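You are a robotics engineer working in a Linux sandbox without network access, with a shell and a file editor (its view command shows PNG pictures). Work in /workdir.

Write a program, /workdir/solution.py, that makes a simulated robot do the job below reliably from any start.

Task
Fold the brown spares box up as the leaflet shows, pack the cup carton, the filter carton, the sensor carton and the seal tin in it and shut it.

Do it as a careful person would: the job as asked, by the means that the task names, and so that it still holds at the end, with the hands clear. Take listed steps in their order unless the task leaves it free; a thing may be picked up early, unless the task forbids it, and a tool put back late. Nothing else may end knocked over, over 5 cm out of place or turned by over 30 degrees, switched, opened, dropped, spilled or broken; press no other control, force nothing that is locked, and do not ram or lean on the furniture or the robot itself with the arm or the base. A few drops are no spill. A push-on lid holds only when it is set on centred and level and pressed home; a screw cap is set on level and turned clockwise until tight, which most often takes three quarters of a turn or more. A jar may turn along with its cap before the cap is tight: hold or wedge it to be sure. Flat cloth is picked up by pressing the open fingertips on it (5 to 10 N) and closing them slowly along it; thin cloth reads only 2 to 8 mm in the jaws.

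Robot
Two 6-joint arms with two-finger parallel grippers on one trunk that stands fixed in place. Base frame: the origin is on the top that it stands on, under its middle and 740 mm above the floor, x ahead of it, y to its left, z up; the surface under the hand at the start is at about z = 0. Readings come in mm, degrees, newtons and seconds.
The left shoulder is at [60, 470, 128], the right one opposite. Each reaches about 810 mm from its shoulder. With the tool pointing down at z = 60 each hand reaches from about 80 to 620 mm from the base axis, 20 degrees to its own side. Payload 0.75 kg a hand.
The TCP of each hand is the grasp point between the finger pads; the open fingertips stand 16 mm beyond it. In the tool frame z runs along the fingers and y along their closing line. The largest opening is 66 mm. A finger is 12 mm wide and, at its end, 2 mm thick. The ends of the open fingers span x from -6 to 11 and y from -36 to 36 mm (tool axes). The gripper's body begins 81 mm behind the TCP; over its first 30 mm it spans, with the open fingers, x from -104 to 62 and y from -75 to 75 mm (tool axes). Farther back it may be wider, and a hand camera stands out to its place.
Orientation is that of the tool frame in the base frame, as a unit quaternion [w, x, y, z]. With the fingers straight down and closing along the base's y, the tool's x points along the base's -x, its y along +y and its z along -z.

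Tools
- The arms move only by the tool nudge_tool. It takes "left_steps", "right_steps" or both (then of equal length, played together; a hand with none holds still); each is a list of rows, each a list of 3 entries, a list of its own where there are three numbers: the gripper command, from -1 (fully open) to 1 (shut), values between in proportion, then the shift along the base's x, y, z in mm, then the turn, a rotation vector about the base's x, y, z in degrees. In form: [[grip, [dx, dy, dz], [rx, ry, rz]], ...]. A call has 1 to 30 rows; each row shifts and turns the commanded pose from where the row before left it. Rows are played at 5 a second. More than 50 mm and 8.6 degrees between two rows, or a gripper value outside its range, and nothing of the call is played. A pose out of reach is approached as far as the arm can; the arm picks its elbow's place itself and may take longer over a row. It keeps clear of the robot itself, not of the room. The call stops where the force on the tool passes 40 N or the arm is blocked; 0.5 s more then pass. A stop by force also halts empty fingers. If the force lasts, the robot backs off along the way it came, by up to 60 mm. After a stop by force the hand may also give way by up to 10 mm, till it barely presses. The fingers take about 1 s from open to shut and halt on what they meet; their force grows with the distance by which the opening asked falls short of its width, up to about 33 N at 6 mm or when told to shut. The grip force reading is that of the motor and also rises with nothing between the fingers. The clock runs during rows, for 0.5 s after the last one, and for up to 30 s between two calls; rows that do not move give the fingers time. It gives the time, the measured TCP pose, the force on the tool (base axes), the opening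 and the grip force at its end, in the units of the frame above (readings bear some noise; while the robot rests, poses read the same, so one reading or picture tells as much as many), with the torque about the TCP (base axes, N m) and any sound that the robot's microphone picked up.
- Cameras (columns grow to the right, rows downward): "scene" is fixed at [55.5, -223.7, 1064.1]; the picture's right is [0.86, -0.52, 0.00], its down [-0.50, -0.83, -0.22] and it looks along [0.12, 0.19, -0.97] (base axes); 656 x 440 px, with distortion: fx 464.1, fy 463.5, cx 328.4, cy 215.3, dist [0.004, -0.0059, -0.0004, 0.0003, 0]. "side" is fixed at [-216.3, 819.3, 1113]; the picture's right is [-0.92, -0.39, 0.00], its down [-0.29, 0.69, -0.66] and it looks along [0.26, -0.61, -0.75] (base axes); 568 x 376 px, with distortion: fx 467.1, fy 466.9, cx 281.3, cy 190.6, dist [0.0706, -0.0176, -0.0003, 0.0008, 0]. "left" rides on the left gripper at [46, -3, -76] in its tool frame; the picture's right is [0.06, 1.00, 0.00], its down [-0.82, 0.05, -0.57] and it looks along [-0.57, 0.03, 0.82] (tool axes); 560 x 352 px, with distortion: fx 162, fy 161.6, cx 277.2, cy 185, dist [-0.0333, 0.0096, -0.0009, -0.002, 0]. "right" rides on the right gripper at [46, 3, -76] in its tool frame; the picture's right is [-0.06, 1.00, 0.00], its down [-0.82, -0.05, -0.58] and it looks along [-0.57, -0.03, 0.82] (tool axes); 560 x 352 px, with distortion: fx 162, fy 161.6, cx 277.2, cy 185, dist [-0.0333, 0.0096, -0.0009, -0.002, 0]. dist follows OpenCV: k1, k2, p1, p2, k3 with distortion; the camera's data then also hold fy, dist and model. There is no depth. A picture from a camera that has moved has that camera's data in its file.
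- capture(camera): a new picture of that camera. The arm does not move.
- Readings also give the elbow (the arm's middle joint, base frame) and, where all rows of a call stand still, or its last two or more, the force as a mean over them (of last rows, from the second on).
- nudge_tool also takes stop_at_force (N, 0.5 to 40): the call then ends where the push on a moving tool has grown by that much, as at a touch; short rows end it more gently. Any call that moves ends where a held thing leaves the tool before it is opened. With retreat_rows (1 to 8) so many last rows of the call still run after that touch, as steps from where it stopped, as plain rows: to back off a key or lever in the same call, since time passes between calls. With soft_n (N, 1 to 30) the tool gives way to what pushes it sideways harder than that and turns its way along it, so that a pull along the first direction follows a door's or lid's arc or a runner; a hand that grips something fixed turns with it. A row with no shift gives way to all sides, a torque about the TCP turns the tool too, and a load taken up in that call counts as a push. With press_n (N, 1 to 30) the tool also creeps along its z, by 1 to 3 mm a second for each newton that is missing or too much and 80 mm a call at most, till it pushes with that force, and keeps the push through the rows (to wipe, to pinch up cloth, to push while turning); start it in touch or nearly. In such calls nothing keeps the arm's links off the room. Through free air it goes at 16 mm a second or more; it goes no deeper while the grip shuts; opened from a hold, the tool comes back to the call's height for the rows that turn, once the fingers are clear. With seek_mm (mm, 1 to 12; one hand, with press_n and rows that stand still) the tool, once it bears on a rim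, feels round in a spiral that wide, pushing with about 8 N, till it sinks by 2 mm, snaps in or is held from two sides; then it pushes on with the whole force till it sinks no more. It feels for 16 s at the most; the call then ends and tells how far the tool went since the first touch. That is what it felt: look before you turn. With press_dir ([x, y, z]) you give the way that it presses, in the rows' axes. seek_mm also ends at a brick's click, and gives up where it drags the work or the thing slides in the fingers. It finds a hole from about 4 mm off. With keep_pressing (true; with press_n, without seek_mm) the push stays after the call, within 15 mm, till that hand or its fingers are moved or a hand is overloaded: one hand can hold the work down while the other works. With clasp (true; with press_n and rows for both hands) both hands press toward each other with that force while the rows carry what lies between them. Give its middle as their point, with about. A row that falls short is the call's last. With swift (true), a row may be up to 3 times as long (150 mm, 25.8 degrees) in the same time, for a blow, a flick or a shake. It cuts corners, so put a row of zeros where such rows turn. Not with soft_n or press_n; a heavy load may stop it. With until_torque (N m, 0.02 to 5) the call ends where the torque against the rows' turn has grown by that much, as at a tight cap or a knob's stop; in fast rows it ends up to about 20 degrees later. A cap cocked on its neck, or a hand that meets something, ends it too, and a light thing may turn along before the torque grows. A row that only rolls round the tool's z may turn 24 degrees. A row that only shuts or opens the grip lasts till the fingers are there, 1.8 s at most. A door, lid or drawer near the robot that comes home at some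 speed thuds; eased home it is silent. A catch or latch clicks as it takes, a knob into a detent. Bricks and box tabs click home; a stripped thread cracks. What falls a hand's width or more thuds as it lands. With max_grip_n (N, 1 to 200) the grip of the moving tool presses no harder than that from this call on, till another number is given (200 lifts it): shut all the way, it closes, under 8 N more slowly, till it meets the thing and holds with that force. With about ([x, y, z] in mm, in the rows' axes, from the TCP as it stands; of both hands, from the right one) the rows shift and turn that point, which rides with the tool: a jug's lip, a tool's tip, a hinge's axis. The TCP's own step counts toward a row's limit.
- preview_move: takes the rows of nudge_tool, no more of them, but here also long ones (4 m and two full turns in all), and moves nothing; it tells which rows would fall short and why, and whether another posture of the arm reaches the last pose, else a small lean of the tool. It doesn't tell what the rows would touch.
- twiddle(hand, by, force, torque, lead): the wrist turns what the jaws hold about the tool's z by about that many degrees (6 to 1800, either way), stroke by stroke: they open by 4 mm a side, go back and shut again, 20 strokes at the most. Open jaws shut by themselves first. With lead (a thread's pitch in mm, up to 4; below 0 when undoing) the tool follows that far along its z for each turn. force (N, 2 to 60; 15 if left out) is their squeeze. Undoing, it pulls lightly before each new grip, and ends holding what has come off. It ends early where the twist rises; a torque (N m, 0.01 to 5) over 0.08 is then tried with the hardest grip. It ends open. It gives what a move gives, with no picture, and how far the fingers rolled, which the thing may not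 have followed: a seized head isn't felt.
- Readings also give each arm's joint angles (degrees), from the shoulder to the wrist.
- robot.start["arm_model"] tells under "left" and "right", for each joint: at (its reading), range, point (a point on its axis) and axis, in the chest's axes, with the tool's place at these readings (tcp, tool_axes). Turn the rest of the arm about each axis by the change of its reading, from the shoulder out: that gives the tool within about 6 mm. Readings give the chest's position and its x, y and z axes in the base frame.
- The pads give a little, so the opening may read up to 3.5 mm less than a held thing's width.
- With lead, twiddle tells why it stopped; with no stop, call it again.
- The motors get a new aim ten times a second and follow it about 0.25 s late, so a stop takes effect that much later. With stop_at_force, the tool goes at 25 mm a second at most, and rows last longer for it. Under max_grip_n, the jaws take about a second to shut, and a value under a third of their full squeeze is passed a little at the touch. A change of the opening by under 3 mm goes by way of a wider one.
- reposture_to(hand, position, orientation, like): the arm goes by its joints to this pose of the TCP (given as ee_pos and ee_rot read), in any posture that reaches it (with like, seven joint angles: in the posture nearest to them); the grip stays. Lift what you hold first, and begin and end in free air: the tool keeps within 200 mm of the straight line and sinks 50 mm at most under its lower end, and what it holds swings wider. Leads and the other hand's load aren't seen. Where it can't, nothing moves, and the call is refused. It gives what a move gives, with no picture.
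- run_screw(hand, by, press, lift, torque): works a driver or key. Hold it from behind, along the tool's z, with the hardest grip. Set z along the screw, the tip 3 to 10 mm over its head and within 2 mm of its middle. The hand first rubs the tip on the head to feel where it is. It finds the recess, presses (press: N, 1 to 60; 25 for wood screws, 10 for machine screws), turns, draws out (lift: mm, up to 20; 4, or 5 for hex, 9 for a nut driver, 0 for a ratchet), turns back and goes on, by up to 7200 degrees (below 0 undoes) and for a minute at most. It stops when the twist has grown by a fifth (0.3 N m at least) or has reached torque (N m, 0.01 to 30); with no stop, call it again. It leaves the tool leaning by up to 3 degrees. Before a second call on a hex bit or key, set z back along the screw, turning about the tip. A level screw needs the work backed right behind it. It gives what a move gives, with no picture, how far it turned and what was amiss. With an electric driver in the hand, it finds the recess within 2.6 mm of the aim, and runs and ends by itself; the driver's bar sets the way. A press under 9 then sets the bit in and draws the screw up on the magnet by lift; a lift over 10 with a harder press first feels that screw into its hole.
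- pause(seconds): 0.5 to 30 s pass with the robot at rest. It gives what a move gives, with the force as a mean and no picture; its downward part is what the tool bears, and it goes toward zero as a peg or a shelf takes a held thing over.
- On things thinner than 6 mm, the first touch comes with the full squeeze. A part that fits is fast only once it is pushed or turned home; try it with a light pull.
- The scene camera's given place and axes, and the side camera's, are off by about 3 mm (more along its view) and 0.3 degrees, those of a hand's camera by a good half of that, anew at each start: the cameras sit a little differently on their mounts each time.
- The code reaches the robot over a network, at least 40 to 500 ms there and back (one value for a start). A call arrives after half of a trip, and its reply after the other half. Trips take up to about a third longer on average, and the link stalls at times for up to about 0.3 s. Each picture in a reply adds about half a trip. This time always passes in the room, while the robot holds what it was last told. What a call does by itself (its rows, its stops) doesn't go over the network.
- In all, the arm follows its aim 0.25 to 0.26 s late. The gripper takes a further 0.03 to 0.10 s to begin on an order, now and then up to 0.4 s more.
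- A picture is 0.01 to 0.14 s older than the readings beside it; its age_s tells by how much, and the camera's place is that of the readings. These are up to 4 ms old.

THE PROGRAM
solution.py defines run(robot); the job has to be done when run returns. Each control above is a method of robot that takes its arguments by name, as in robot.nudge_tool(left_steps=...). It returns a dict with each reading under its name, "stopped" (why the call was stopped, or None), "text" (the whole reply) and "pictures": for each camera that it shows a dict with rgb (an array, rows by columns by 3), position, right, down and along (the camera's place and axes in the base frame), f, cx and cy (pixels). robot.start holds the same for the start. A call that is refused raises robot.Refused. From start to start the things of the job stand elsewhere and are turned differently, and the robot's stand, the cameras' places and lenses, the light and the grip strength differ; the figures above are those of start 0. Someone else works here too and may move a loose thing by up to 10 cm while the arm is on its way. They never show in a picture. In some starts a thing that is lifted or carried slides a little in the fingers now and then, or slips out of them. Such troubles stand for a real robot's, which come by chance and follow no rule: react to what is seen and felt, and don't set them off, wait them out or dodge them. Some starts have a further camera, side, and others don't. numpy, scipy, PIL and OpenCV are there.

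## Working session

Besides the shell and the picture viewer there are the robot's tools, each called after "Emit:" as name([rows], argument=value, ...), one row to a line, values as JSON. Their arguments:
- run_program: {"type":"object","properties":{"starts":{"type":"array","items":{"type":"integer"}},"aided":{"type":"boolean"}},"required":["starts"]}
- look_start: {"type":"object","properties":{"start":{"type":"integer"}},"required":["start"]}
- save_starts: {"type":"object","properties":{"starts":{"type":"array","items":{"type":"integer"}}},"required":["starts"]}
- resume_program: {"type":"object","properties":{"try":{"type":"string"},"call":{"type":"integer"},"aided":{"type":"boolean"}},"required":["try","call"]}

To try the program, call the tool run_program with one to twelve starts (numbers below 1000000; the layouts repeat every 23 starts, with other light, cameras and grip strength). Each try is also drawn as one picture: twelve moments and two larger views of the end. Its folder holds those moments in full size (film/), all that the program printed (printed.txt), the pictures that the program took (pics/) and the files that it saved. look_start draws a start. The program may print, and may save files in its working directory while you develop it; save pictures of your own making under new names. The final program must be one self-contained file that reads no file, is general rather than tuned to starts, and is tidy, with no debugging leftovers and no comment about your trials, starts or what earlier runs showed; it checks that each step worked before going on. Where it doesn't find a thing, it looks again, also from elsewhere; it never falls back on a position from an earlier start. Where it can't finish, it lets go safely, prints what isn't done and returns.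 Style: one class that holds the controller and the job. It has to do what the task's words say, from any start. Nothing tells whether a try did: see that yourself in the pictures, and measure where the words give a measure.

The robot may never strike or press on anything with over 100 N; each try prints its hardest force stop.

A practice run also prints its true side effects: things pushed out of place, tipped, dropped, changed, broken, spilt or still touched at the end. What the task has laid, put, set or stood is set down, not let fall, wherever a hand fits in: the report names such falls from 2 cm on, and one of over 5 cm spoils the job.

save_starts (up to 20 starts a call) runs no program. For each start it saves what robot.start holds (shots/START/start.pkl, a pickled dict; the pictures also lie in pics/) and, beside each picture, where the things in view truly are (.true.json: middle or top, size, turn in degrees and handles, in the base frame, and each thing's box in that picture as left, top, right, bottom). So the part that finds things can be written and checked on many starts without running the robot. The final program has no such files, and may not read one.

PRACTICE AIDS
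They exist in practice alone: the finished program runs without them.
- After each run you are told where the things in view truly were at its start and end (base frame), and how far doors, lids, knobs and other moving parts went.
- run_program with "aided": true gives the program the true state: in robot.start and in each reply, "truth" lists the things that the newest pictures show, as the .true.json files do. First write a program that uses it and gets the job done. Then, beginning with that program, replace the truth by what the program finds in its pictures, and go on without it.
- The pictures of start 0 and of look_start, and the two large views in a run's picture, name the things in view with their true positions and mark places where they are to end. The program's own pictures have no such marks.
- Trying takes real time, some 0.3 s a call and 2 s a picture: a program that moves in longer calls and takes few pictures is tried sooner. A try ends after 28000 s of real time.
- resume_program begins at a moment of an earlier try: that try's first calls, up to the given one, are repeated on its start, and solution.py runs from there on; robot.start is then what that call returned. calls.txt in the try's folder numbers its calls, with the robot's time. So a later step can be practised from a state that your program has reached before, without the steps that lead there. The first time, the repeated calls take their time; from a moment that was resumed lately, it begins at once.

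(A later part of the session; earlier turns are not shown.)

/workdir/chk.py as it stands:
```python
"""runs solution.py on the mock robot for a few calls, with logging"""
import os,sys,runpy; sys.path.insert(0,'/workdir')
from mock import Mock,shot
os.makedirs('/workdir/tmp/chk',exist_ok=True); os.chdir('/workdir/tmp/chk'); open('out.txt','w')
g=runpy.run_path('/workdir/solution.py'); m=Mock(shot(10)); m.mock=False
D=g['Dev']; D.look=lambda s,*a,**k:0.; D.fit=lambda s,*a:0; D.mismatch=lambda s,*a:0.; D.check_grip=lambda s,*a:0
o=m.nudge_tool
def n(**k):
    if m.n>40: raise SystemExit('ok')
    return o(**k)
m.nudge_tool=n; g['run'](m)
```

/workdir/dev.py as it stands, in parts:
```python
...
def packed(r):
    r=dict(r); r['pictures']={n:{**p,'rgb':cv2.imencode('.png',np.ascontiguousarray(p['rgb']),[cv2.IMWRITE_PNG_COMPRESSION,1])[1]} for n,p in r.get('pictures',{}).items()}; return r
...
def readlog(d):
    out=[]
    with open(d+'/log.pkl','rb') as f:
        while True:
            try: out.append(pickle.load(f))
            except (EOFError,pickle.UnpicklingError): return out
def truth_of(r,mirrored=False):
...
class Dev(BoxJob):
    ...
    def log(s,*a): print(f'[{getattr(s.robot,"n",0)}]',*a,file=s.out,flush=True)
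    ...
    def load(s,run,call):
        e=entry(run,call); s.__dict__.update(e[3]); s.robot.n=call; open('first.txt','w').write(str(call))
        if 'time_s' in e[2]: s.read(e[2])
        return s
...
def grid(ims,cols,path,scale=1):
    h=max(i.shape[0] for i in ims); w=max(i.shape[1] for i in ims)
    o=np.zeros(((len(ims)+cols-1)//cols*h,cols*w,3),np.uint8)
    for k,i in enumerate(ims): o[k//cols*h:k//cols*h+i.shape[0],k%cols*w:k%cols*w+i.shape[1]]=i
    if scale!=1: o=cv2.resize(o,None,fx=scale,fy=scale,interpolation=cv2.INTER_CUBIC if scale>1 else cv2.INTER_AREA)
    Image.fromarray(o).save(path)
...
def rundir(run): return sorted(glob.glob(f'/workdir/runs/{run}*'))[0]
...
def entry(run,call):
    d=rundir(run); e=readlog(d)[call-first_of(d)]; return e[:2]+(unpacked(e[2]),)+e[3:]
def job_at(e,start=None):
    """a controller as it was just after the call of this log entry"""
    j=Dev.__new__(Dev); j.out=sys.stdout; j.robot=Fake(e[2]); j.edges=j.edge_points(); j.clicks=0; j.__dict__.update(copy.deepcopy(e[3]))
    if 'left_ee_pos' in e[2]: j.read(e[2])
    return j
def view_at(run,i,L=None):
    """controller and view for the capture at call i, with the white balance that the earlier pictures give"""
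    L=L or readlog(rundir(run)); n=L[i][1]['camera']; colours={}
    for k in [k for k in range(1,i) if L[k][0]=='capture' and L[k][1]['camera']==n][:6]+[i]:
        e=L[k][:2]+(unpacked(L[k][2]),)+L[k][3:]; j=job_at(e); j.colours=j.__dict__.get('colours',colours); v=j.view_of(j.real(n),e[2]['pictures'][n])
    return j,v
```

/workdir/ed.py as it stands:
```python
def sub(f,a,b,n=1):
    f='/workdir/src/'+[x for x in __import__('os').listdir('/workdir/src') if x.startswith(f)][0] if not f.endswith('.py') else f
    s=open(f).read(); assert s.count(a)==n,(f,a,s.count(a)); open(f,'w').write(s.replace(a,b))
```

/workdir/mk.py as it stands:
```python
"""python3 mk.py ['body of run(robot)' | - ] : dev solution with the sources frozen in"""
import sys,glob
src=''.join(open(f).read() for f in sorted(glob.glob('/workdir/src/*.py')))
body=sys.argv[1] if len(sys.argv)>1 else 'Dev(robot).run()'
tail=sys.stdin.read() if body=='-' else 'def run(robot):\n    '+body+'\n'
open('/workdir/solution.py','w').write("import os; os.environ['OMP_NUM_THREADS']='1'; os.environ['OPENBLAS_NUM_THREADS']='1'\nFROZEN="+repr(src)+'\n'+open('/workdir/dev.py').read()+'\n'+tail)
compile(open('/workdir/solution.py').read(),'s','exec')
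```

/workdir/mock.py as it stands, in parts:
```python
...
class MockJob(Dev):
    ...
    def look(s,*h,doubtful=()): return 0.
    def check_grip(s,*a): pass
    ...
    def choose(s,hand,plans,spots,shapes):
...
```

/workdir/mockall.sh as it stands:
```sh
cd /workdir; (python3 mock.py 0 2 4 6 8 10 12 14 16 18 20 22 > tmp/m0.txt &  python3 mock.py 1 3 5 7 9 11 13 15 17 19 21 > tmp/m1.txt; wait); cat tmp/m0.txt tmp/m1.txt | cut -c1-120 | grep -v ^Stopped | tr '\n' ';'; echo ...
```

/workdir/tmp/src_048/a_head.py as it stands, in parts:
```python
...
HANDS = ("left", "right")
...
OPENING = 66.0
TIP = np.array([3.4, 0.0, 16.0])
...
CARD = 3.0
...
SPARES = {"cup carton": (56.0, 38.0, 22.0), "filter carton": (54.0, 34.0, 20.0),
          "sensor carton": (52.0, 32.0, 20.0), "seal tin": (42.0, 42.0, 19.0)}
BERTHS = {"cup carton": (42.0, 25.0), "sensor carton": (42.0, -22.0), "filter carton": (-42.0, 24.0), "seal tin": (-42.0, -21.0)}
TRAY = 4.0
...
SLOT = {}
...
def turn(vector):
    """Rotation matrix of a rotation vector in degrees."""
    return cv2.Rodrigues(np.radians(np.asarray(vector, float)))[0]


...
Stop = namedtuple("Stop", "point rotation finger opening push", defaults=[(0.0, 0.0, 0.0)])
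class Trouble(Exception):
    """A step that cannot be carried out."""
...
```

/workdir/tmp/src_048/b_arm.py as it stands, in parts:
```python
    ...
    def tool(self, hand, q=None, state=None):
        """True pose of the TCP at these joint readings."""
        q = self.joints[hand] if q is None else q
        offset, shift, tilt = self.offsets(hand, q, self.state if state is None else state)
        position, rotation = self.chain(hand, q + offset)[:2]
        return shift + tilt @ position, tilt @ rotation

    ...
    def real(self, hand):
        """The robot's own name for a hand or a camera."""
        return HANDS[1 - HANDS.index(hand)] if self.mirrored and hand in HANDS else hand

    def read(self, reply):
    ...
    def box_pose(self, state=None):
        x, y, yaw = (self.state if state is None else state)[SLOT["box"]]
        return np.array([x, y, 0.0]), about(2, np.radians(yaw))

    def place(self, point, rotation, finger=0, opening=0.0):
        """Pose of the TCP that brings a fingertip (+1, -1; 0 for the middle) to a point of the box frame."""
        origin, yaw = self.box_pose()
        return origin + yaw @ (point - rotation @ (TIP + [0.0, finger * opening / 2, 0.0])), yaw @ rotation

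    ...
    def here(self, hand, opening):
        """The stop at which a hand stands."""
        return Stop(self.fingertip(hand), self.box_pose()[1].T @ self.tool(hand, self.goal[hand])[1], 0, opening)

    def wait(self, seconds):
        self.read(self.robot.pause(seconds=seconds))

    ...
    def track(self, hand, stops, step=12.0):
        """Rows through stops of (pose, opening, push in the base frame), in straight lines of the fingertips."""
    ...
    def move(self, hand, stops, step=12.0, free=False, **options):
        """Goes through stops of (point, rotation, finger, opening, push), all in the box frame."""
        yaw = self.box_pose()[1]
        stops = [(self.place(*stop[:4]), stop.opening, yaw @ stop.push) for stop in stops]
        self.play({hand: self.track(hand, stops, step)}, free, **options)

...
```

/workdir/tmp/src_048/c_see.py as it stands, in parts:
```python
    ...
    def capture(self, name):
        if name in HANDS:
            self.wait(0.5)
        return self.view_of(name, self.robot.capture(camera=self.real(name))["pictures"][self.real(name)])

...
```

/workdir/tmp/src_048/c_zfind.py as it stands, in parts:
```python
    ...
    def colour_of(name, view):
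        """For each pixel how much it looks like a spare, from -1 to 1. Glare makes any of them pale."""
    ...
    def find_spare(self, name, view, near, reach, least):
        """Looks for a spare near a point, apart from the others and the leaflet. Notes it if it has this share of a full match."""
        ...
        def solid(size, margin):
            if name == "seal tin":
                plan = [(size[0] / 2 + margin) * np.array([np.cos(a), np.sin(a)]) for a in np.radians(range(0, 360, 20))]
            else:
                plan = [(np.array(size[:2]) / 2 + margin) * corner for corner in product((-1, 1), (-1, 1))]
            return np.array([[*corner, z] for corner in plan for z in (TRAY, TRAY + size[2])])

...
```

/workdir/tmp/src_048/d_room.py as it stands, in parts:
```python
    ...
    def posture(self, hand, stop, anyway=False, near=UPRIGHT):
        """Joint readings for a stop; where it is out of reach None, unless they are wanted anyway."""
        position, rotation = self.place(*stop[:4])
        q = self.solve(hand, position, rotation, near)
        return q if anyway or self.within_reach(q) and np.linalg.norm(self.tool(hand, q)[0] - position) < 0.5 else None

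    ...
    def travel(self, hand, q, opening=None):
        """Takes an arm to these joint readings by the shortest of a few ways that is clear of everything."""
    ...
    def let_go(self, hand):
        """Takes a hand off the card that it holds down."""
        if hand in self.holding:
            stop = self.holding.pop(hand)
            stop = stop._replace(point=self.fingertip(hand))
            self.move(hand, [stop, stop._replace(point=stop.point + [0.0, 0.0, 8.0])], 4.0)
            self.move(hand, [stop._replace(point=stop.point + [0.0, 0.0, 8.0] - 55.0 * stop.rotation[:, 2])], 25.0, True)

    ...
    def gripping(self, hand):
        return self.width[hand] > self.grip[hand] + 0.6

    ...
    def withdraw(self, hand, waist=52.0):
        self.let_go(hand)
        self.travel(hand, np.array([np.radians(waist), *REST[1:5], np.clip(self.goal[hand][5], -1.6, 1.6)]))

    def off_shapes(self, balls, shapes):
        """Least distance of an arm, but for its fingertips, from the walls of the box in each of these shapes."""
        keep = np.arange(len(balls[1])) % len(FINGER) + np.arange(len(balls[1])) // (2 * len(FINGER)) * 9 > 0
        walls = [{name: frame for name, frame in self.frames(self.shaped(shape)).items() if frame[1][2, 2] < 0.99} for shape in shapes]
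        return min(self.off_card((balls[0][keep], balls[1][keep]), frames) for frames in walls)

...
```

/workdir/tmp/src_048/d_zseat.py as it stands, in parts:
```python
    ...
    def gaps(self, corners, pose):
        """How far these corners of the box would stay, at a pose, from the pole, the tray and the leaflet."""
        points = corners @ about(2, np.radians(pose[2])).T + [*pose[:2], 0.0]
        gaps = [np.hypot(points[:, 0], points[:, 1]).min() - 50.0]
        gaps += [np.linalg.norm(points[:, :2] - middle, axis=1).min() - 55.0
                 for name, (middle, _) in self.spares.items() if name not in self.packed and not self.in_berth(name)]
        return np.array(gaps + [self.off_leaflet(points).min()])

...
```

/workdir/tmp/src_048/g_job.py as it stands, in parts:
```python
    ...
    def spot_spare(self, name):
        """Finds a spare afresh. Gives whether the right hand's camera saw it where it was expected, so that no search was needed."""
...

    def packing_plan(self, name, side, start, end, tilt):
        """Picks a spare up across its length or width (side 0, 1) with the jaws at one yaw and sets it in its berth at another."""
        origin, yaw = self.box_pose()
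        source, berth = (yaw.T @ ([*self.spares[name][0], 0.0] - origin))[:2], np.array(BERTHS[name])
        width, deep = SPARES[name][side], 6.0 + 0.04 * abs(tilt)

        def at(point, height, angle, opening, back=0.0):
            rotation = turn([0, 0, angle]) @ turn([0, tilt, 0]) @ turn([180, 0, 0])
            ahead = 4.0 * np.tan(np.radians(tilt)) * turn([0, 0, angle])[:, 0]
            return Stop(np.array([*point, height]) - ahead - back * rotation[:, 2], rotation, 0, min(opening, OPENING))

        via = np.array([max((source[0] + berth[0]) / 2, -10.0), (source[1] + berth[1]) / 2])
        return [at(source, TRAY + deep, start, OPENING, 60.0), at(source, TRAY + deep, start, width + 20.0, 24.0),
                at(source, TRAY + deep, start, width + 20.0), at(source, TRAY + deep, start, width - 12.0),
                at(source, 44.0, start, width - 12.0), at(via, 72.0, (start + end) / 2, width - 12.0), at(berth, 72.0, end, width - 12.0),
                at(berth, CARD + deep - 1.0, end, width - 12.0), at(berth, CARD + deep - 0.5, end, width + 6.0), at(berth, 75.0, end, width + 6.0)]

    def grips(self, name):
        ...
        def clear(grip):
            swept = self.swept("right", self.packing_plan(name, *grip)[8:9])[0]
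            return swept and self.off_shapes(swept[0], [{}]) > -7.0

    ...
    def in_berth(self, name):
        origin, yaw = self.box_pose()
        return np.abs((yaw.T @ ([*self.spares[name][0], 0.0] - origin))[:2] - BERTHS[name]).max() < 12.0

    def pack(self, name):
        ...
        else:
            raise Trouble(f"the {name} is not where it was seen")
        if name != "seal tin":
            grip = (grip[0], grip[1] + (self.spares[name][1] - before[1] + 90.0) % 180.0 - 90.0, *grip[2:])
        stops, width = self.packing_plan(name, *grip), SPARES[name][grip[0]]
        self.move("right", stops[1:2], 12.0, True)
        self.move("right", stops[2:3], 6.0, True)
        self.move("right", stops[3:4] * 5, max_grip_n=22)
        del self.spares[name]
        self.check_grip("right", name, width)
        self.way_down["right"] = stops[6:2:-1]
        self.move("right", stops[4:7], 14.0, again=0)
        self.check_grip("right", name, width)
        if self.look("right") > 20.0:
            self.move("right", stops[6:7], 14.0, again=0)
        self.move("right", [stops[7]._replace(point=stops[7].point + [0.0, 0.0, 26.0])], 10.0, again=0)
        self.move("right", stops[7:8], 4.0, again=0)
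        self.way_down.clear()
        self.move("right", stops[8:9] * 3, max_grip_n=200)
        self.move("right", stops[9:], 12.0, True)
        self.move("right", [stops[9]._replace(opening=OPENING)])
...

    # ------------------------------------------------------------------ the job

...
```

```bash
cd /workdir && sed -n '/STEP 14/,/STEP 18/p' runs/048_start129/out.txt | cut -c1-150; sed -n '/STEP 17/,/STEP 18/p' runs/048_start125/out.txt | cut -c1-150; cat > tmp/b.py <<'EOF'
from dev import *
ims=[]
for run,calls in (('048_start129',(408,414,422)),('048_start125',(433,438,446))):
    L=readlog(rundir(run))
    for i in calls:
        while L[i][0]!='capture': i+=1
        j,v=view_at('',i,L); ims.append(v['rgb'].clip(0,255).astype(np.uint8))
grid(ims,3,'tmp/a.png')
EOF
python3 -c "import sys; sys.path.insert(0,'.'); exec(open('tmp/b.py').read())"
```

```text
[384] STEP 14 pack cup carton t 880 box [190.7   6.2   4.1]
[385] choose right 20.0 (1, np.float64(10.897790819312092), 0, 0) None
[391]   look for cup carton right 0.95 185 -255
[398]   look r [-0.6  1.8 -0.3] moved 2 cpu 0.2 dbox [ 3.2 -0.4  0.4] back 38/30 lid 16/24 be+ 78/85
[405]   look for cup carton right 0.78 228 32
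[405] STEP 15 pack filter carton t 928 box [191.2   4.6   4.4]
[406] choose right 14.0 (1, np.float64(-0.3643149794171876), 0, 28) None
[409]   look for filter carton right 0.68 86 -271
[416]   look r [-0.7  1.9  3.1] moved 2 cpu 0.2 dbox [ 4.  -0.5 -0.1] back 38/30 lid 16/24 be+ 78/85
[423]   look for filter carton right 0.84 159 24
[423] STEP 16 pack sensor carton t 962 box [192.    5.5   4.9]
[424] choose right 20.0 (1, np.float64(1.0798978345143126), 0, 0) None
[427]   look for sensor carton right 0.85 170 -170
[434]   look r [ 1.8  3.7 -2.4] moved 1 cpu 0.2 dbox [ 3.6 -1.2 -0.2] back 38/30 be+ 78/85
[441]   look for sensor carton right 0.79 238 -19
[441] STEP 17 pack seal tin t 994 box [191.6   4.8   4.8]
[442] choose right 20.0 (1, -180, -90, 0) None
[445]   look for seal tin right 0.88 88 -179
[452]   look r [-0.2 -2.3 -0.4] moved 4 cpu 0.2 dbox [ 2.9 -0.1 -0.5] back 38/30 be+ 78/85
[459]   look for seal tin right 0.77 152 -28
[459] STEP 18 shut t 1032 box [191.9   0.9   4.5]
[429] STEP 17 pack seal tin t 838 box [193.9  -1.2   3.6]
[430] choose right 20.0 (1, -180, -90, 0) None
[433]   look for seal tin right 0.91 228 -163
[440]   look r [ 2.4 -0.4 -0.7] moved 5 cpu 0.2 dbox [3.3 1.6 0.1] back 32/26 be+ 78/83
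[447]   look for seal tin right 0.74 150 -30
[447] STEP 18 shut t 870 box [193.3  -6.4   3.1]
```

View /workdir/tmp/a.png

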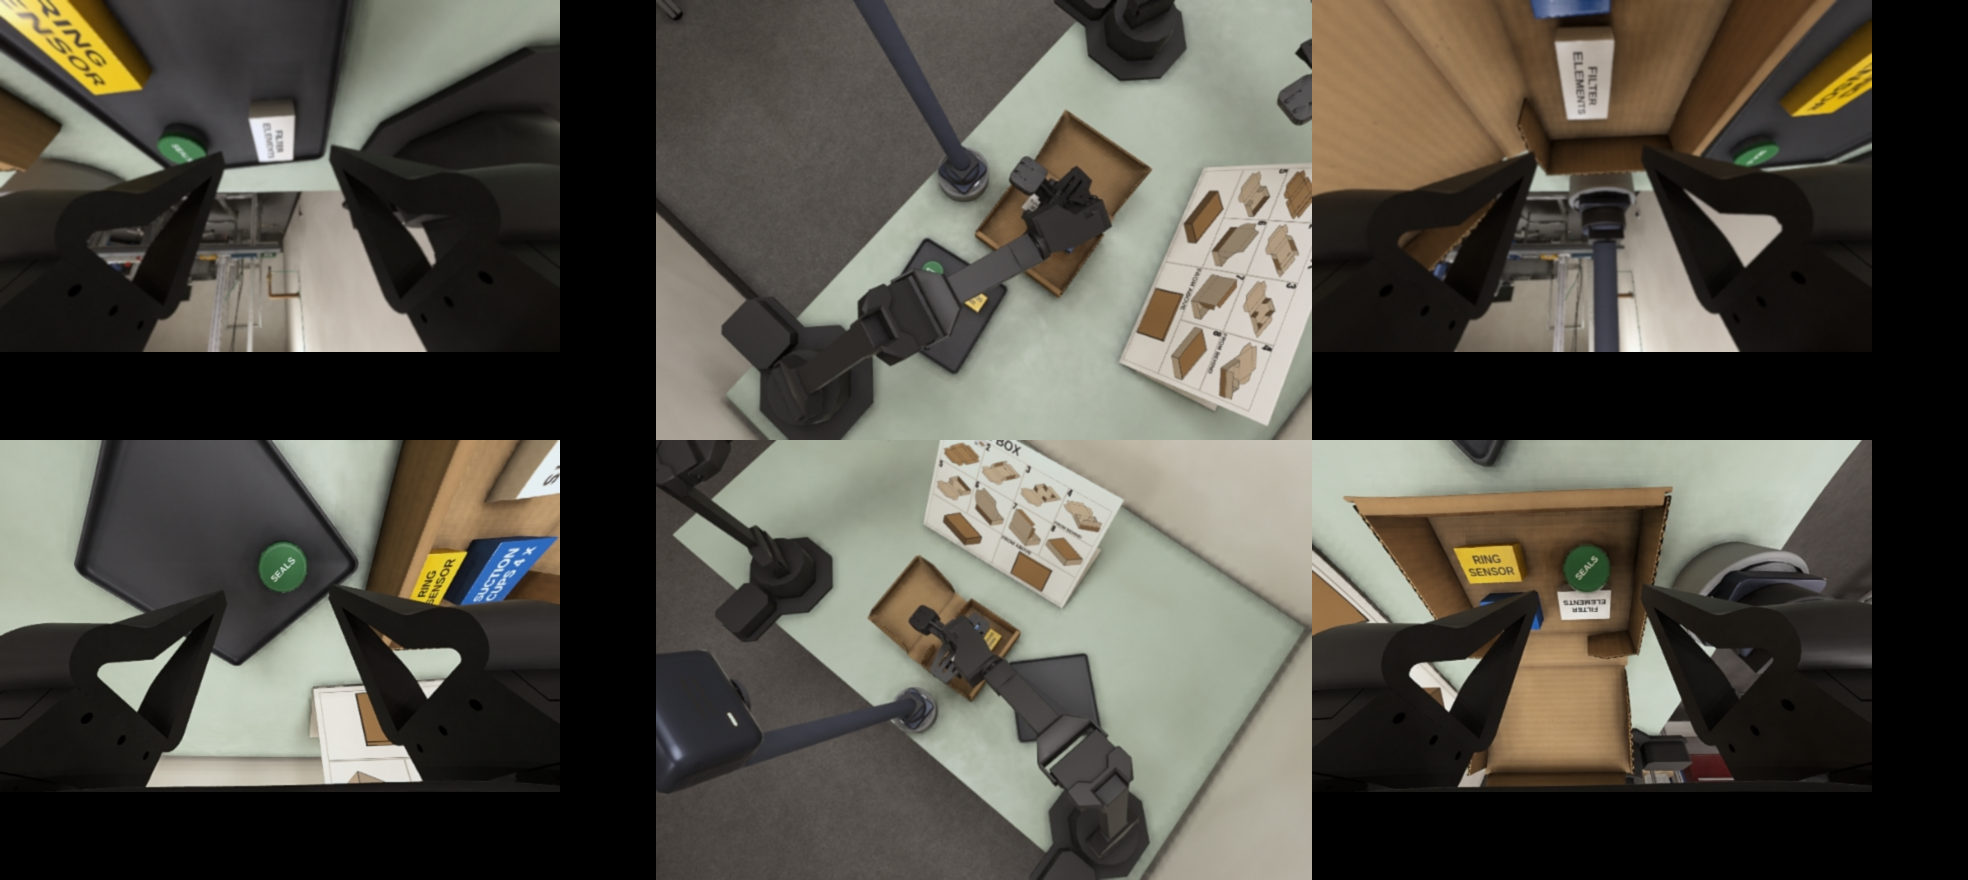

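```bash
cd /workdir && cat > tmp/mksp.py <<'EOF'
from dev import *
D=[]
for run in sorted(glob.glob('runs/04[678]_*')):
    L=readlog(run); scene=0
    for i,e in enumerate(L):
        if e[0]!='capture' or not e[4] or not e[3]: continue
        names=[n for n,l in e[4]]
        T={t['name']:t for t in e[2].get('truth',[])}; m=[1,-1 if e[3]['mirrored'] else 1,1]
        if 'spot_spare' in names and e[1]['camera'] in HANDS:
            want=[k for k in SPARES if k not in e[3]['packed']][:1]
        elif names[0]=='begin' and e[1]['camera']=='scene': want=list(SPARES)
        else: continue
        j,v=view_at('',i,L); b=truth_of(e[2],j.mirrored).get('box')
        off=(j.state[SLOT['box']][:2]-b[:2]) if b else np.zeros(2)
        T={k:np.append(np.array(T[k]['centre'][:2])*m[:2]+off,T[k]['yaw']*m[1]) for k in want if k in T}
        v={k:(x.astype(np.float16) if k in('light','red','green') else x) for k,x in v.items() if not(getattr(x,'ndim',0)>=2 and x.shape[0]>100 and k not in('light','red','green'))}
        if T: D.append((run[5:],i,j.state,v,T))
pickle.dump(D,open('tmp/spares.pkl','wb')); print(len(D))
EOF
python3 -c "import sys; sys.path.insert(0,'.'); exec(open('tmp/mksp.py').read())"
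cat > tmp/sp.py <<'EOF'
from dev import *
D=pickle.load(open('tmp/spares.pkl','rb')); j=job_at(entry('047_start122',398)); R={}; j.leaflet=None
j.log=lambda *a: setattr(j,'said',a)
for run,i,st,v,T in D:
    j.state=st; v={k:(x.astype(np.float32) if getattr(x,'dtype',0)==np.float16 else x) for k,x in v.items()}
    for k,t in T.items():
        j.spares={}; j.find_spare(k,v,t[:2],45.,0); s=j.said[3]; m=j.spares[k][0]
        R.setdefault((k[:3],v['name']),[]).append((round(s,2),run[:3]+run[-4:],i,round(np.linalg.norm(m-t[:2])),0 if k=='seal tin' else abs((j.spares[k][1]-t[2]+90)%180-90)))
for k,r in sorted(R.items()):
    r.sort(key=lambda x:x[0]); e=sorted(x[3] for x in r); print(k,len(r),'median',r[len(r)//2][0],'low',[x[0] for x in r[:3]],'err mean',round(np.mean(e),1),e[-4:],'yaw',sorted(int(x[4]) for x in r)[-3:])
EOF
python3 -c "import sys; sys.path.insert(0,'.'); exec(open('tmp/sp.py').read())"
```

```text
287
('cup', 'right') 68 median 0.84 low [0.51, 0.53, 0.54] err mean 2.9 [8, 8, 10, 14] yaw [4, 4, 6]
('cup', 'scene') 36 median 0.9 low [0.75, 0.76, 0.8] err mean 3.7 [7, 7, 12, 12] yaw [3, 3, 5]
('fil', 'right') 63 median 0.86 low [0.59, 0.65, 0.68] err mean 2.8 [8, 8, 11, 16] yaw [2, 2, 2]
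('fil', 'scene') 36 median 0.88 low [0.78, 0.78, 0.82] err mean 3.6 [6, 6, 10, 10] yaw [3, 4, 4]
('sea', 'right') 60 median 0.83 low [0.7, 0.73, 0.73] err mean 2.2 [6, 6, 6, 9] yaw [0, 0, 0]
('sea', 'scene') 36 median 0.87 low [0.76, 0.76, 0.82] err mean 3.7 [6, 7, 10, 11] yaw [0, 0, 0]
('sen', 'right') 60 median 0.9 low [0.58, 0.64, 0.72] err mean 3.1 [6, 7, 7, 11] yaw [2, 2, 3]
('sen', 'scene') 36 median 0.88 low [0.59, 0.7, 0.81] err mean 3.6 [6, 7, 11, 11] yaw [4, 5, 6]
```

```bash
cd /workdir && cat > tmp/e.py <<'EOF'
from ed import sub
sub('c_zfind','''    def find_spare(self, name, view, near, reach, least):''','''    @staticmethod
    def footprint(name, margin=0.0):
        """Outline of a spare about its own middle."""
        half = np.array(SPARES[name][:2]) / 2 + margin
        if name == "seal tin":
            return half * [[np.cos(angle), np.sin(angle)] for angle in np.radians(range(0, 360, 20))]
        return half * [[-1, -1], [1, -1], [1, 1], [-1, 1]]

    def lies(self, name):
        """Outline of a spare where it was last seen, in the box frame."""
        (origin, yaw), (middle, angle) = self.box_pose(), self.spares[name]
        return (self.footprint(name) @ turn([0, 0, angle])[:2, :2].T + middle - origin[:2]) @ yaw[:2, :2]

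    def find_spare(self, name, view, near, reach, least):''')
sub('c_zfind','''        def solid(size, margin):
            if name == "seal tin":
                plan = [(size[0] / 2 + margin) * np.array([np.cos(a), np.sin(a)]) for a in np.radians(range(0, 360, 20))]
            else:
                plan = [(np.array(size[:2]) / 2 + margin) * corner for corner in product((-1, 1), (-1, 1))]
            return np.array([[*corner, z] for corner in plan for z in (TRAY, TRAY + size[2])])

        views, evidence, size = [view], [self.colour_of(name, view)], SPARES[name]
        solids = [(-1.0, solid(size, 8.0)), (1.0, solid(size, 0.0))]
''','''        views, evidence, top = [view], [self.colour_of(name, view)], TRAY + SPARES[name][2]
        solids = [(weight, np.array([[*corner, z] for corner in self.footprint(name, margin) for z in (bottom, top)]))
                  for weight, margin, bottom in ((-1.0, 8.0, TRAY), (0.2, 0.0, TRAY), (1.0, 0.0, top))]
''')
EOF
python3 -c "import sys; sys.path.insert(0,'.'); exec(open('tmp/e.py').read())"
python3 -c "import sys; sys.path.insert(0,'.'); exec(open('tmp/sp.py').read())"
```

```text
('cup', 'right') 68 median 0.86 low [0.55, 0.56, 0.56] err mean 2.8 [8, 8, 9, 13] yaw [4, 4, 6]
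('cup', 'scene') 36 median 0.93 low [0.77, 0.79, 0.83] err mean 3.6 [7, 8, 12, 13] yaw [3, 4, 5]
('fil', 'right') 63 median 0.89 low [0.63, 0.74, 0.75] err mean 2.4 [6, 7, 8, 10] yaw [2, 2, 2]
('fil', 'scene') 36 median 0.92 low [0.85, 0.86, 0.88] err mean 3.6 [6, 6, 11, 12] yaw [1, 1, 2]
('sea', 'right') 60 median 0.87 low [0.76, 0.76, 0.76] err mean 2.3 [6, 6, 7, 9] yaw [0, 0, 0]
('sea', 'scene') 36 median 0.9 low [0.85, 0.86, 0.87] err mean 3.3 [6, 6, 11, 12] yaw [0, 0, 0]
('sen', 'right') 60 median 0.91 low [0.59, 0.65, 0.73] err mean 3.1 [6, 6, 7, 11] yaw [2, 2, 3]
('sen', 'scene') 36 median 0.89 low [0.59, 0.71, 0.8] err mean 3.5 [7, 7, 12, 12] yaw [4, 5, 7]
```

```bash
cd /workdir && cat > tmp/e.py <<'EOF'
from ed import sub
sub('a_head','''BERTHS = {"cup carton": (42.0, 25.0), "sensor carton": (42.0, -22.0), "filter carton": (-42.0, 24.0), "seal tin": (-42.0, -21.0)}''',
'''BERTHS = {"cup carton": (38.0, 29.0), "filter carton": (-37.0, 30.0), "sensor carton": (38.0, -21.0), "seal tin": (-39.0, -21.0)}''')
sub('d_zseat','''if name not in self.packed and not self.in_berth(name)]''','''if name not in self.packed and not self.in_box(name)]''')
s=open('src/g_job.py').read()
a=s.index('    def packing_plan'); b=s.index('    # ------------------------------------------------------------------ the job')
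s=s[:a]+'''    def packing_plan(self, name, side, start, end, tilt, width=None):
        """Picks a spare up across its length or width (side 0, 1) with the jaws at one yaw and sets it in its berth at another."""
        source, berth = self.lies(name).mean(0), np.array(BERTHS[name])
        width, deep = width or SPARES[name][side], 6.0 + 0.04 * abs(tilt)

        def at(point, height, angle, play, back=0.0):
            rotation = turn([0, 0, angle]) @ turn([0, tilt, 0]) @ turn([180, 0, 0])
            ahead = 4.0 * np.tan(np.radians(tilt)) * turn([0, 0, angle])[:, 0]
            return Stop(np.array([*point, height]) - ahead - back * rotation[:, 2], rotation, 0, min(width + play, OPENING))

        via = np.array([max((source[0] + berth[0]) / 2, -10.0), (source[1] + berth[1]) / 2])
        low, lift, play = TRAY + deep, np.interp(source[1], [-220.0, -150.0], [44.0, 76.0]), 12.0 if self.in_box(name) else 20.0
        return [at(source, low, start, OPENING, 66.0), at(source, low, start, play, 24.0), at(source, low, start, play), at(source, low, start, -24.0),
                at(source, lift, start, -12.0), at(via, 76.0, (start + end) / 2, -12.0), at(berth, 76.0, end, -12.0),
                at(berth, CARD + deep - 1.0, end, -12.0), at(berth, CARD + deep - 0.5, end, 6.0), at(berth, 76.0, end, 6.0)]

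    def grips(self, name):
        """The ways, as packing_plan takes them, in which a spare can be taken and set down clear of the walls and the other spares."""
        yaw = (self.spares[name][1] - self.state[SLOT["box"]][2] + 90.0) % 180.0 - 90.0
        if name == "seal tin":
            yaws = [(1, start, end) for end in (-90, 90, -270, 270, 0, -180, 180) for start in range(-180, 180, 45)]
        else:
            yaws = [(side, yaw + start + 90 - 90 * side, end + 90 - 90 * side) for side in ((0, 1) if self.tries == 2 else (1, 0))
                    for start in (0, -180) for end in (0, -180, 180, -360)]
        grips = [(side, start, end + skew, tilt) for skew, tilt in [(0, 0), *product((0, -12, 12), (15, -15, 28, -28, 38, -38))]
                 for side, start, end in yaws if abs(end - start) <= 250]

        def room(grip):
            stops = self.packing_plan(name, *grip)
            swept = self.swept("right", stops[2:3])[0] + self.swept("right", stops[8:9])[0]
            tips = [stops[2].point + stops[2].rotation @ [0.0, finger * stops[2].opening / 2, 0.0] for finger in (-1, 1)]
            gaps = [-cv2.pointPolygonTest(np.float32(self.lies(other)), tuple(tip[:2]), True) - 8.0
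                    for other in self.spares if other != name for tip in tips]
            return min(gaps + [self.off_shapes(balls, [{}]) + 7.0 for balls in swept]) if len(swept) == 2 else -np.inf

        rooms = list(map(room, grips))
        return [grip for grip, room in zip(grips, rooms) if room > min(max(rooms) - 4.0, 0.0)]

    def in_box(self, name):
        return bool((np.abs(self.lies(name).mean(0)) < [96.0, 71.0]).all())

    def stowed(self, name):
        """Whether a spare lies in the box clear of the wings, the flap and the berths of those that are still to come."""
        low, high = self.lies(name).min(0), self.lies(name).max(0)
        gaps = [(np.maximum(low - BERTHS[other], BERTHS[other] - high) - np.array(SPARES[other][:2]) / 2).max() - 4.0
                for other in SPARES if other != name and other not in self.packed]
        return min(*gaps, *(low + [79.0, 54.0]), *([79.0, 61.0] - high)) > -1.5 * self.tries

    def pack(self, name):
        """Takes a spare from where it lies and sets it down in its berth in the box."""
        self.withdraw("left", 20.0)
        if name not in self.spares:
            self.spot_spare(name)
        for _ in range(5):
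            grip = self.choose("right", {grip: self.packing_plan(name, *grip) for grip in self.grips(name)}, (), ())[0]
            self.let_go("right")
            self.travel("right", self.posture("right", self.packing_plan(name, *grip)[0], True), OPENING)
            before = self.spares[name]
            if self.spot_spare(name) and np.linalg.norm(self.spares[name][0] - before[0]) < 15.0:
                break
        else:
            raise Trouble(f"the {name} is not where it was seen")
        if name != "seal tin":
            grip = (grip[0], grip[1] + (self.spares[name][1] - before[1] + 90.0) % 180.0 - 90.0, *grip[2:])
        self.carry(name, grip)
        self.spot_spare(name)
        if not self.stowed(name):
            raise Trouble(f"the {name} does not lie in its place")
        self.packed.add(name)

    def carry(self, name, grip):
        """Takes a spare with a grip, from above it, and sets it down in its berth."""
        stops = self.packing_plan(name, *grip)
        self.move("right", stops[1:2], 12.0, True)
        self.move("right", stops[2:3], 6.0, True)
        self.move("right", stops[3:4] * 5, max_grip_n=22)
        width = self.width["right"] + 1.0
        stops, yaw = self.packing_plan(name, *grip, width), self.spares.pop(name)[1] + grip[2] - grip[1]
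        if not self.gripping("right") or width < 16.0:
            raise Trouble(f"the {self.real('right')} hand does not hold the {name}")
        self.way_down["right"] = stops[4:2:-1]
        self.move("right", stops[4:7], 14.0, again=0)
        self.way_down["right"] = stops[6:8]
        self.check_grip("right", name, width)
        if self.look("right") > 20.0:
            self.move("right", stops[6:7], 14.0, again=0)
        self.move("right", [stops[7]._replace(point=stops[7].point + [0.0, 0.0, 26.0])], 10.0, again=0)
        self.way_down.clear()
        self.move("right", stops[7:8], 4.0, again=0)
        self.move("right", stops[8:9] * 3, max_grip_n=200)
        self.move("right", stops[9:], 12.0, True)
        self.move("right", [stops[9]._replace(opening=OPENING)])
        self.spares[name] = (self.place(np.array([*BERTHS[name], 0.0]), np.eye(3))[0][:2], yaw)

'''+s[b:]
open('src/g_job.py','w').write(s)
EOF
python3 -c "import sys; sys.path.insert(0,'.'); exec(open('tmp/e.py').read())"; grep -n "way_down" src/*.py; grep -n "spare\|in_berth" mock.py
```

```text
src/a_head.py:146:        self.holding, self.way_down = {}, {}
src/d_room.py:112:        stops = self.way_down.pop(hand, None)
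src/e_fold.py:157:        self.way_down[hand] = [stops[2], stops[2]._replace(push=(0.0, 0.0, -18.0))]
src/g_job.py:104:        self.way_down["right"] = stops[4:2:-1]
src/g_job.py:106:        self.way_down["right"] = stops[6:8]
src/g_job.py:111:        self.way_down.clear()
44:    def spot_spare(s,name):
45:        if name not in s.spares: a=[m for m,_ in s.spares.values()]; s.spares[name]=(np.mean(a,0),0.)
```

```bash
cd /workdir && cat > tmp/e.py <<'EOF'
from ed import sub
s=open('src/g_job.py').read()
a=s.index('    def packing_plan'); b=s.index('    def grips')
s=s[:a]+'''    def packing_plan(self, name, side, start, end, tilt):
        """Picks a spare up across its length or width (side 0, 1) with the jaws at one yaw and sets it in its berth at another."""
        source, berth = self.lies(name).mean(0), np.array(BERTHS[name])
        width, deep = SPARES[name][side], 6.0 + 0.04 * abs(tilt)

        def at(point, height, angle, play=-24.0, back=0.0):
            rotation = turn([0, 0, angle]) @ turn([0, tilt, 0]) @ turn([180, 0, 0])
            ahead = 4.0 * np.tan(np.radians(tilt)) * turn([0, 0, angle])[:, 0]
            return Stop(np.array([*point, height]) - ahead - back * rotation[:, 2], rotation, 0, min(width + play, OPENING))

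        via = np.array([max((source[0] + berth[0]) / 2, -10.0), (source[1] + berth[1]) / 2])
        low, lift, play = TRAY + deep, np.interp(source[1], [-220.0, -150.0], [44.0, 76.0]), 14.0 if self.in_box(name) else 20.0
        return [at(source, low, start, OPENING, 66.0), at(source, low, start, play, 24.0), at(source, low, start, play), at(source, low, start),
                at(source, lift, start), at(via, 76.0, (start + end) / 2), at(berth, 76.0, end),
                at(berth, CARD + deep - 1.0, end), at(berth, CARD + deep - 0.5, end, 6.0), at(berth, 76.0, end, 6.0)]

'''+s[b:]
open('src/g_job.py','w').write(s)
sub('g_job','''        width = self.width["right"] + 1.0
        stops, yaw = self.packing_plan(name, *grip, width), self.spares.pop(name)[1] + grip[2] - grip[1]
        if not self.gripping("right") or width < 16.0:
            raise Trouble(f"the {self.real('right')} hand does not hold the {name}")
        self.way_down["right"] = stops[4:2:-1]
''','''        del self.spares[name]
        width = max(self.width["right"] + 1.0, stops[3].opening + 6.0, 19.0)
        self.check_grip("right", name, width)
        self.way_down["right"] = stops[5:2:-1]
''')
sub('g_job','''        self.way_down["right"] = stops[6:8]
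        self.check_grip("right", name, width)
''','''        self.check_grip("right", name, width)
        self.way_down["right"] = stops[6:8]
''')
sub('g_job','''        self.way_down.clear()
        self.move("right", stops[7:8], 4.0, again=0)
''','''        self.move("right", stops[7:8], 4.0, again=0)
        self.way_down.clear()
''')
sub('g_job','''        self.spares[name] = (self.place(np.array([*BERTHS[name], 0.0]), np.eye(3))[0][:2], yaw)
''','''        origin, yaw = self.box_pose()
        self.spares[name] = ((origin + yaw @ [*BERTHS[name], 0.0])[:2], self.state[SLOT["box"]][2])
''')
sub('g_job','''        for _ in range(5):
            grip = self.choose(''','''        for _ in range(5):
            if self.tries > 1 and self.stowed(name):
                return self.packed.add(name)
            grip = self.choose(''')
EOF
python3 -c "import sys; sys.path.insert(0,'.'); exec(open('tmp/e.py').read())"; sed -n '/def pack(/,/the job/p' src/g_job.py; sed -n 36,60p mock.py
```

```text
    def pack(self, name):
        """Takes a spare from where it lies and sets it down in its berth in the box."""
        self.withdraw("left", 20.0)
        if name not in self.spares:
            self.spot_spare(name)
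        for _ in range(5):
            if self.tries > 1 and self.stowed(name):
                return self.packed.add(name)
            grip = self.choose("right", {grip: self.packing_plan(name, *grip) for grip in self.grips(name)}, (), ())[0]
            self.let_go("right")
            self.travel("right", self.posture("right", self.packing_plan(name, *grip)[0], True), OPENING)
            before = self.spares[name]
            if self.spot_spare(name) and np.linalg.norm(self.spares[name][0] - before[0]) < 15.0:
                break
        else:
            raise Trouble(f"the {name} is not where it was seen")
        if name != "seal tin":
            grip = (grip[0], grip[1] + (self.spares[name][1] - before[1] + 90.0) % 180.0 - 90.0, *grip[2:])
        self.carry(name, grip)
        self.spot_spare(name)
        if not self.stowed(name):
            raise Trouble(f"the {name} does not lie in its place")
        self.packed.add(name)

    def carry(self, name, grip):
        """Takes a spare with a grip, from above it, and sets it down in its berth."""
        stops = self.packing_plan(name, *grip)
        self.move("right", stops[1:2], 12.0, True)
        self.move("right", stops[2:3], 6.0, True)
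        self.move("right", stops[3:4] * 5, max_grip_n=22)
        del self.spares[name]
        width = max(self.width["right"] + 1.0, stops[3].opening + 6.0, 19.0)
        self.check_grip("right", name, width)
        self.way_down["right"] = stops[5:2:-1]
        self.move("right", stops[4:7], 14.0, again=0)
        self.check_grip("right", name, width)
        self.way_down["right"] = stops[6:8]
        if self.look("right") > 20.0:
            self.move("right", stops[6:7], 14.0, again=0)
        self.move("right", [stops[7]._replace(point=stops[7].point + [0.0, 0.0, 26.0])], 10.0, again=0)
        self.move("right", stops[7:8], 4.0, again=0)
        self.way_down.clear()
        self.move("right", stops[8:9] * 3, max_grip_n=200)
        self.move("right", stops[9:], 12.0, True)
        self.move("right", [stops[9]._replace(opening=OPENING)])
        origin, yaw = self.box_pose()
        self.spares[name] = ((origin + yaw @ [*BERTHS[name], 0.0])[:2], self.state[SLOT["box"]][2])

    # ------------------------------------------------------------------ the job
        before=s.state[SLOT['box']].copy(); super().bring_box(target,tol)
        if os.environ.get('NOISE') and np.abs(before-s.state[SLOT['box']]).max()>0:
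            s.rng=getattr(s,'rng',None) or np.random.default_rng(int(os.environ['NOISE'])*100+int(os.getcwd().split('/')[-1]))
            s.state[SLOT['box']]+=unit(s.rng.normal(size=3))*np.array([10,10,4])*min(1,tol/17)
    def enter_slit(s,inner):
        try: return super().enter_slit(inner)
        except Trouble:
            g=np.sign(inner.point[0]); return Stop(np.array([99.*g,95,-1]),turn([0,6*g,0])@inner.rotation,inner.finger,inner.opening,(0,0,-6.))
    def spot_spare(s,name):
        if name not in s.spares: a=[m for m,_ in s.spares.values()]; s.spares[name]=(np.mean(a,0),0.)
        return True
    def fit(s,*a): pass
    def mismatch(s,v): return 0.
    def lock_front(s,c): s.clicks=2; super().lock_front(c)
    def attempt(s,stage,step,arguments,creases):
        s.log('STEP',step.__name__,*arguments,'t',round(s.robot.time),'box',s.state[SLOT['box']])
        pickle.dump((s.robot.n,s.snap()),open(f'ck_{[x[2:4] for x in BoxJob.steps(s)].index((step,arguments))}.pkl','wb'))
        try: stage and s.bring_box(s.seat(stage)); step(*arguments)
        except Trouble as t: s.log('TROUBLE',step.__name__,t,traceback.extract_tb(t.__traceback__)[1].line[:80]); s.back_off()
    def play(s,tracks,free=False,again=4,**k):
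        n=max(len(t) for t in tracks.values()); worst=1e9; room=1e9
        for i in range(n):
            c=[(tracks[h][min(i,len(tracks[h])-1)][:2] if h in tracks else (s.goal.get(h,s.joints[h]),s.grip[h])) for h in HANDS]
            b=s.balls('left',*c[0]),s.balls('right',*c[1]); worst=min(worst,s.apart(*b)); room=min(room,*[s.off_room(x) for x,h in zip(b,HANDS) if h in tracks])
        if worst<3 or room<3: s.log('CLOSE arms',round(worst),'room',round(room),list(tracks),where()[:3])
```

```bash
cd /workdir && cat > tmp/e.py <<'EOF'
from ed import sub
sub('g_job','''        width = max(self.width["right"] + 1.0, stops[3].opening + 6.0, 19.0)
''','''        width = np.clip(self.width["right"] + 1.0, max(stops[3].opening + 6.0, 19.0), SPARES[name][grip[0]])
''')
sub('g_job','''                return self.packed.add(name)
''','''                self.packed.add(name)
                return
''')
EOF
python3 -c "import sys; sys.path.insert(0,'.'); exec(open('tmp/e.py').read())"; sed -i 's/np.mean(a,0),0.)$/np.mean(a,0),0.)/' mock.py; timeout 560 bash mockall.sh 2>&1 | tail -3; grep -h "TROUBLE\|CRASH\|CLOSE" tmp/mock/*/out.txt | cut -c1-150 | head -20; for n in $(seq 0 22); do sed -n '/STEP pack/,/STEP shut/p' tmp/mock/$n/out.txt | grep choose | awk '{printf "%s/%s ", $4, $(NF-1)}'; echo -n "| "; done
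```

```text
0 calls 347 time 909 cpu 43;2 calls 334 time 883 cpu 42;4 calls 349 time 917 cpu 43;6 calls 347 time 907 cpu 46;8 calls 335 time 879 cpu 43;10 calls 331 time 866 cpu 44;12 calls 344 time 898 cpu 46;14 calls 346 time 902 cpu 46;16 calls 337 time 889 cpu 45;18 calls 337 time 891 cpu 52;20 calls 338 time 892 cpu 52;22 calls 347 time 911 cpu 53;1 calls 377 time 971 cpu 57;3 calls 367 time 967 cpu 52;5 calls 331 time 876 cpu 42;7 calls 334 time 893 cpu 43;9 calls 364 time 961 cpu 52;11 calls 360 time 946 cpu 52;13 calls 345 time 894 cpu 43;15 calls 335 time 885 cpu 42;17 calls 366 time 960 cpu 54;19 calls 333 time 885 cpu 53;21 calls 342 time 886 cpu 55;
[45] CLOSE arms 58 room 0 ['left'] [('fold_side', 17), ('start_side', 14), ('enter_slit', 7)]
[46] CLOSE arms 58 room 1 ['left'] [('fold_side', 17), ('start_side', 14), ('enter_slit', 13)]
[55] CLOSE arms 58 room 2 ['left'] [('fold_side', 17), ('start_side', 14), ('enter_slit', 7)]
[63] CLOSE arms 58 room 2 ['left'] [('fold_side', 17), ('start_side', 14), ('enter_slit', 7)]
[64] CLOSE arms 58 room 3 ['left'] [('fold_side', 17), ('start_side', 14), ('enter_slit', 13)]
[65] CLOSE arms 62 room -4 ['left'] [('fold_side', 17), ('start_side', 17), ('move', 4)]
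[64] CLOSE arms 62 room 1 ['left'] [('fold_side', 17), ('start_side', 17), ('move', 4)]
[66] CLOSE arms 62 room 3 ['left'] [('fold_side', 17), ('start_side', 17), ('move', 4)]
[43] CLOSE arms 58 room 2 ['left'] [('fold_side', 17), ('start_side', 14), ('enter_slit', 7)]
[63] CLOSE arms 62 room -2 ['left'] [('fold_side', 17), ('start_side', 17), ('move', 4)]
17.0/-28) 15.0/15) 17.0/-15) 20.0/0) | 15.0/15) 17.0/-28) 20.0/0) 20.0/0) | 20.0/0) 20.0/0) 17.0/28) 16.0/0) | 16.0/-15) 15.0/15) 20.0/0) 20.0/0) | 20.0/0) 20.0/0) 15.0/15) 20.0/-15) | 20.0/0) 19.0/0) 16.0/15) 18.0/0) | 16.0/15) 18.0/-28) 20.0/0) 13.0/15) | 16.0/-28) 16.0/15) 16.0/15) 20.0/0) | 16.0/15) 18.0/0) 20.0/0) 20.0/0) | 16.0/15) 19.0/0) 20.0/0) 20.0/0) | 20.0/0) 19.0/0) 20.0/0) 20.0/0) | 16.0/28) 15.0/15) 15.0/15) 20.0/0) | 15.0/-15) 16.0/15) 20.0/0) 20.0/0) | 15.0/15) 19.0/0) 20.0/0) 20.0/0) | 20.0/0) 14.0/-15) 20.0/0) 20.0/0) | 20.0/0) 19.0/0) 20.0/0) 13.0/15) | 16.0/15) 19.0/0) 15.0/15) 20.0/0) | 15.0/15) 19.0/0) 20.0/0) 20.0/0) | 20.0/0) 16.0/15) 20.0/0) 20.0/0) | 16.0/-15) 19.0/0) 16.0/15) 20.0/0) | 20.0/0) 16.0/15) 20.0/0) 20.0/0) | 18.0/0) 15.0/15) 20.0/0) 20.0/0) | 20.0/0) 19.0/0) 16.0/15) 20.0/0) | 
```

```bash
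cd /workdir && for d in runs/048_*; do sed -n '/STEP 14/,/STEP 18/p' $d/out.txt | grep choose | awk '{printf "%s/%s ", $4, $(NF-1)}'; echo -n "| "; done; cat > tmp/drop.py <<'EOF'
class T(Dev):
    def carry(s,name,grip):
        s.dropping=name if name not in s.__dict__.setdefault('dropped',set()) else None
        return super().carry(name,grip)
    def move(s,hand,stops,step=12.,free=False,**o):
        if len(stops)==3 and step==14 and o.get('again')==0 and s.dropping:
            s.dropped.add(s.dropping); rng=np.random.default_rng(int(abs(s.state[0])*1e6)+len(s.dropped))
            at=rng.uniform(-135,0); origin,yaw=s.box_pose()
            rows=s.track(hand,[(s.place(*x[:4]),x.opening,yaw@x.push) for x in stops],step)
            ys=[(yaw.T@(p+R@TIP-origin))[1] for p,R in (s.tool(hand,r[0]) for r in rows)]
            k=min(int(np.searchsorted(ys,at)),len(rows)-1)
            s.play({hand:rows[:k+1]+[(rows[k][0],OPENING,rows[k][2])]*5})
            s.wait(1); t=[x for x in s.robot.capture(camera='scene').get('truth',[]) if x['name']==s.dropping]
            if t:
                m=[1,-1 if s.mirrored else 1,1]; s.log('DROP',s.dropping,round(ys[k]),'lies',(yaw.T@(np.array(t[0]['centre'])*m-origin)).round(),'tilt',t[0].get('tilt'))
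            else: s.log('DROP',s.dropping,round(ys[k]),'unseen')
            s.move(hand,[s.here(hand,stops[0].opening)]*4)
            raise Trouble('test drop')
        return super().move(hand,stops,step,free,**o)
def run(robot): T(robot).run()
EOF
python3 mk.py - < tmp/drop.py && python3 chk.py
```

```text
20.0/0) 19.0/0) 20.0/0) 20.0/0) | 20.0/0) 19.0/0) 16.0/15) 20.0/0) | 7.0/-28) 16.0/15) 16.0/15) 20.0/0) | 16.0/15) 20.0/0) 19.0/0) 20.0/0) 20.0/0) | 16.0/15) 19.0/0) 20.0/0) 20.0/0) | 20.0/0) 19.0/0) 20.0/0) 20.0/0) | 16.0/28) 16.0/-28) 16.0/15) 15.0/15) 20.0/0) | 16.0/-15) 16.0/15) 16.0/15) 20.0/0) 20.0/0) | 16.0/15) 19.0/0) 20.0/0) 20.0/0) | 20.0/0) 14.0/28) 20.0/0) 20.0/0) | 20.0/0) 19.0/0) 20.0/0) 13.0/15) | 18.0/0) 19.0/0) 15.0/15) 20.0/0) | ok
```

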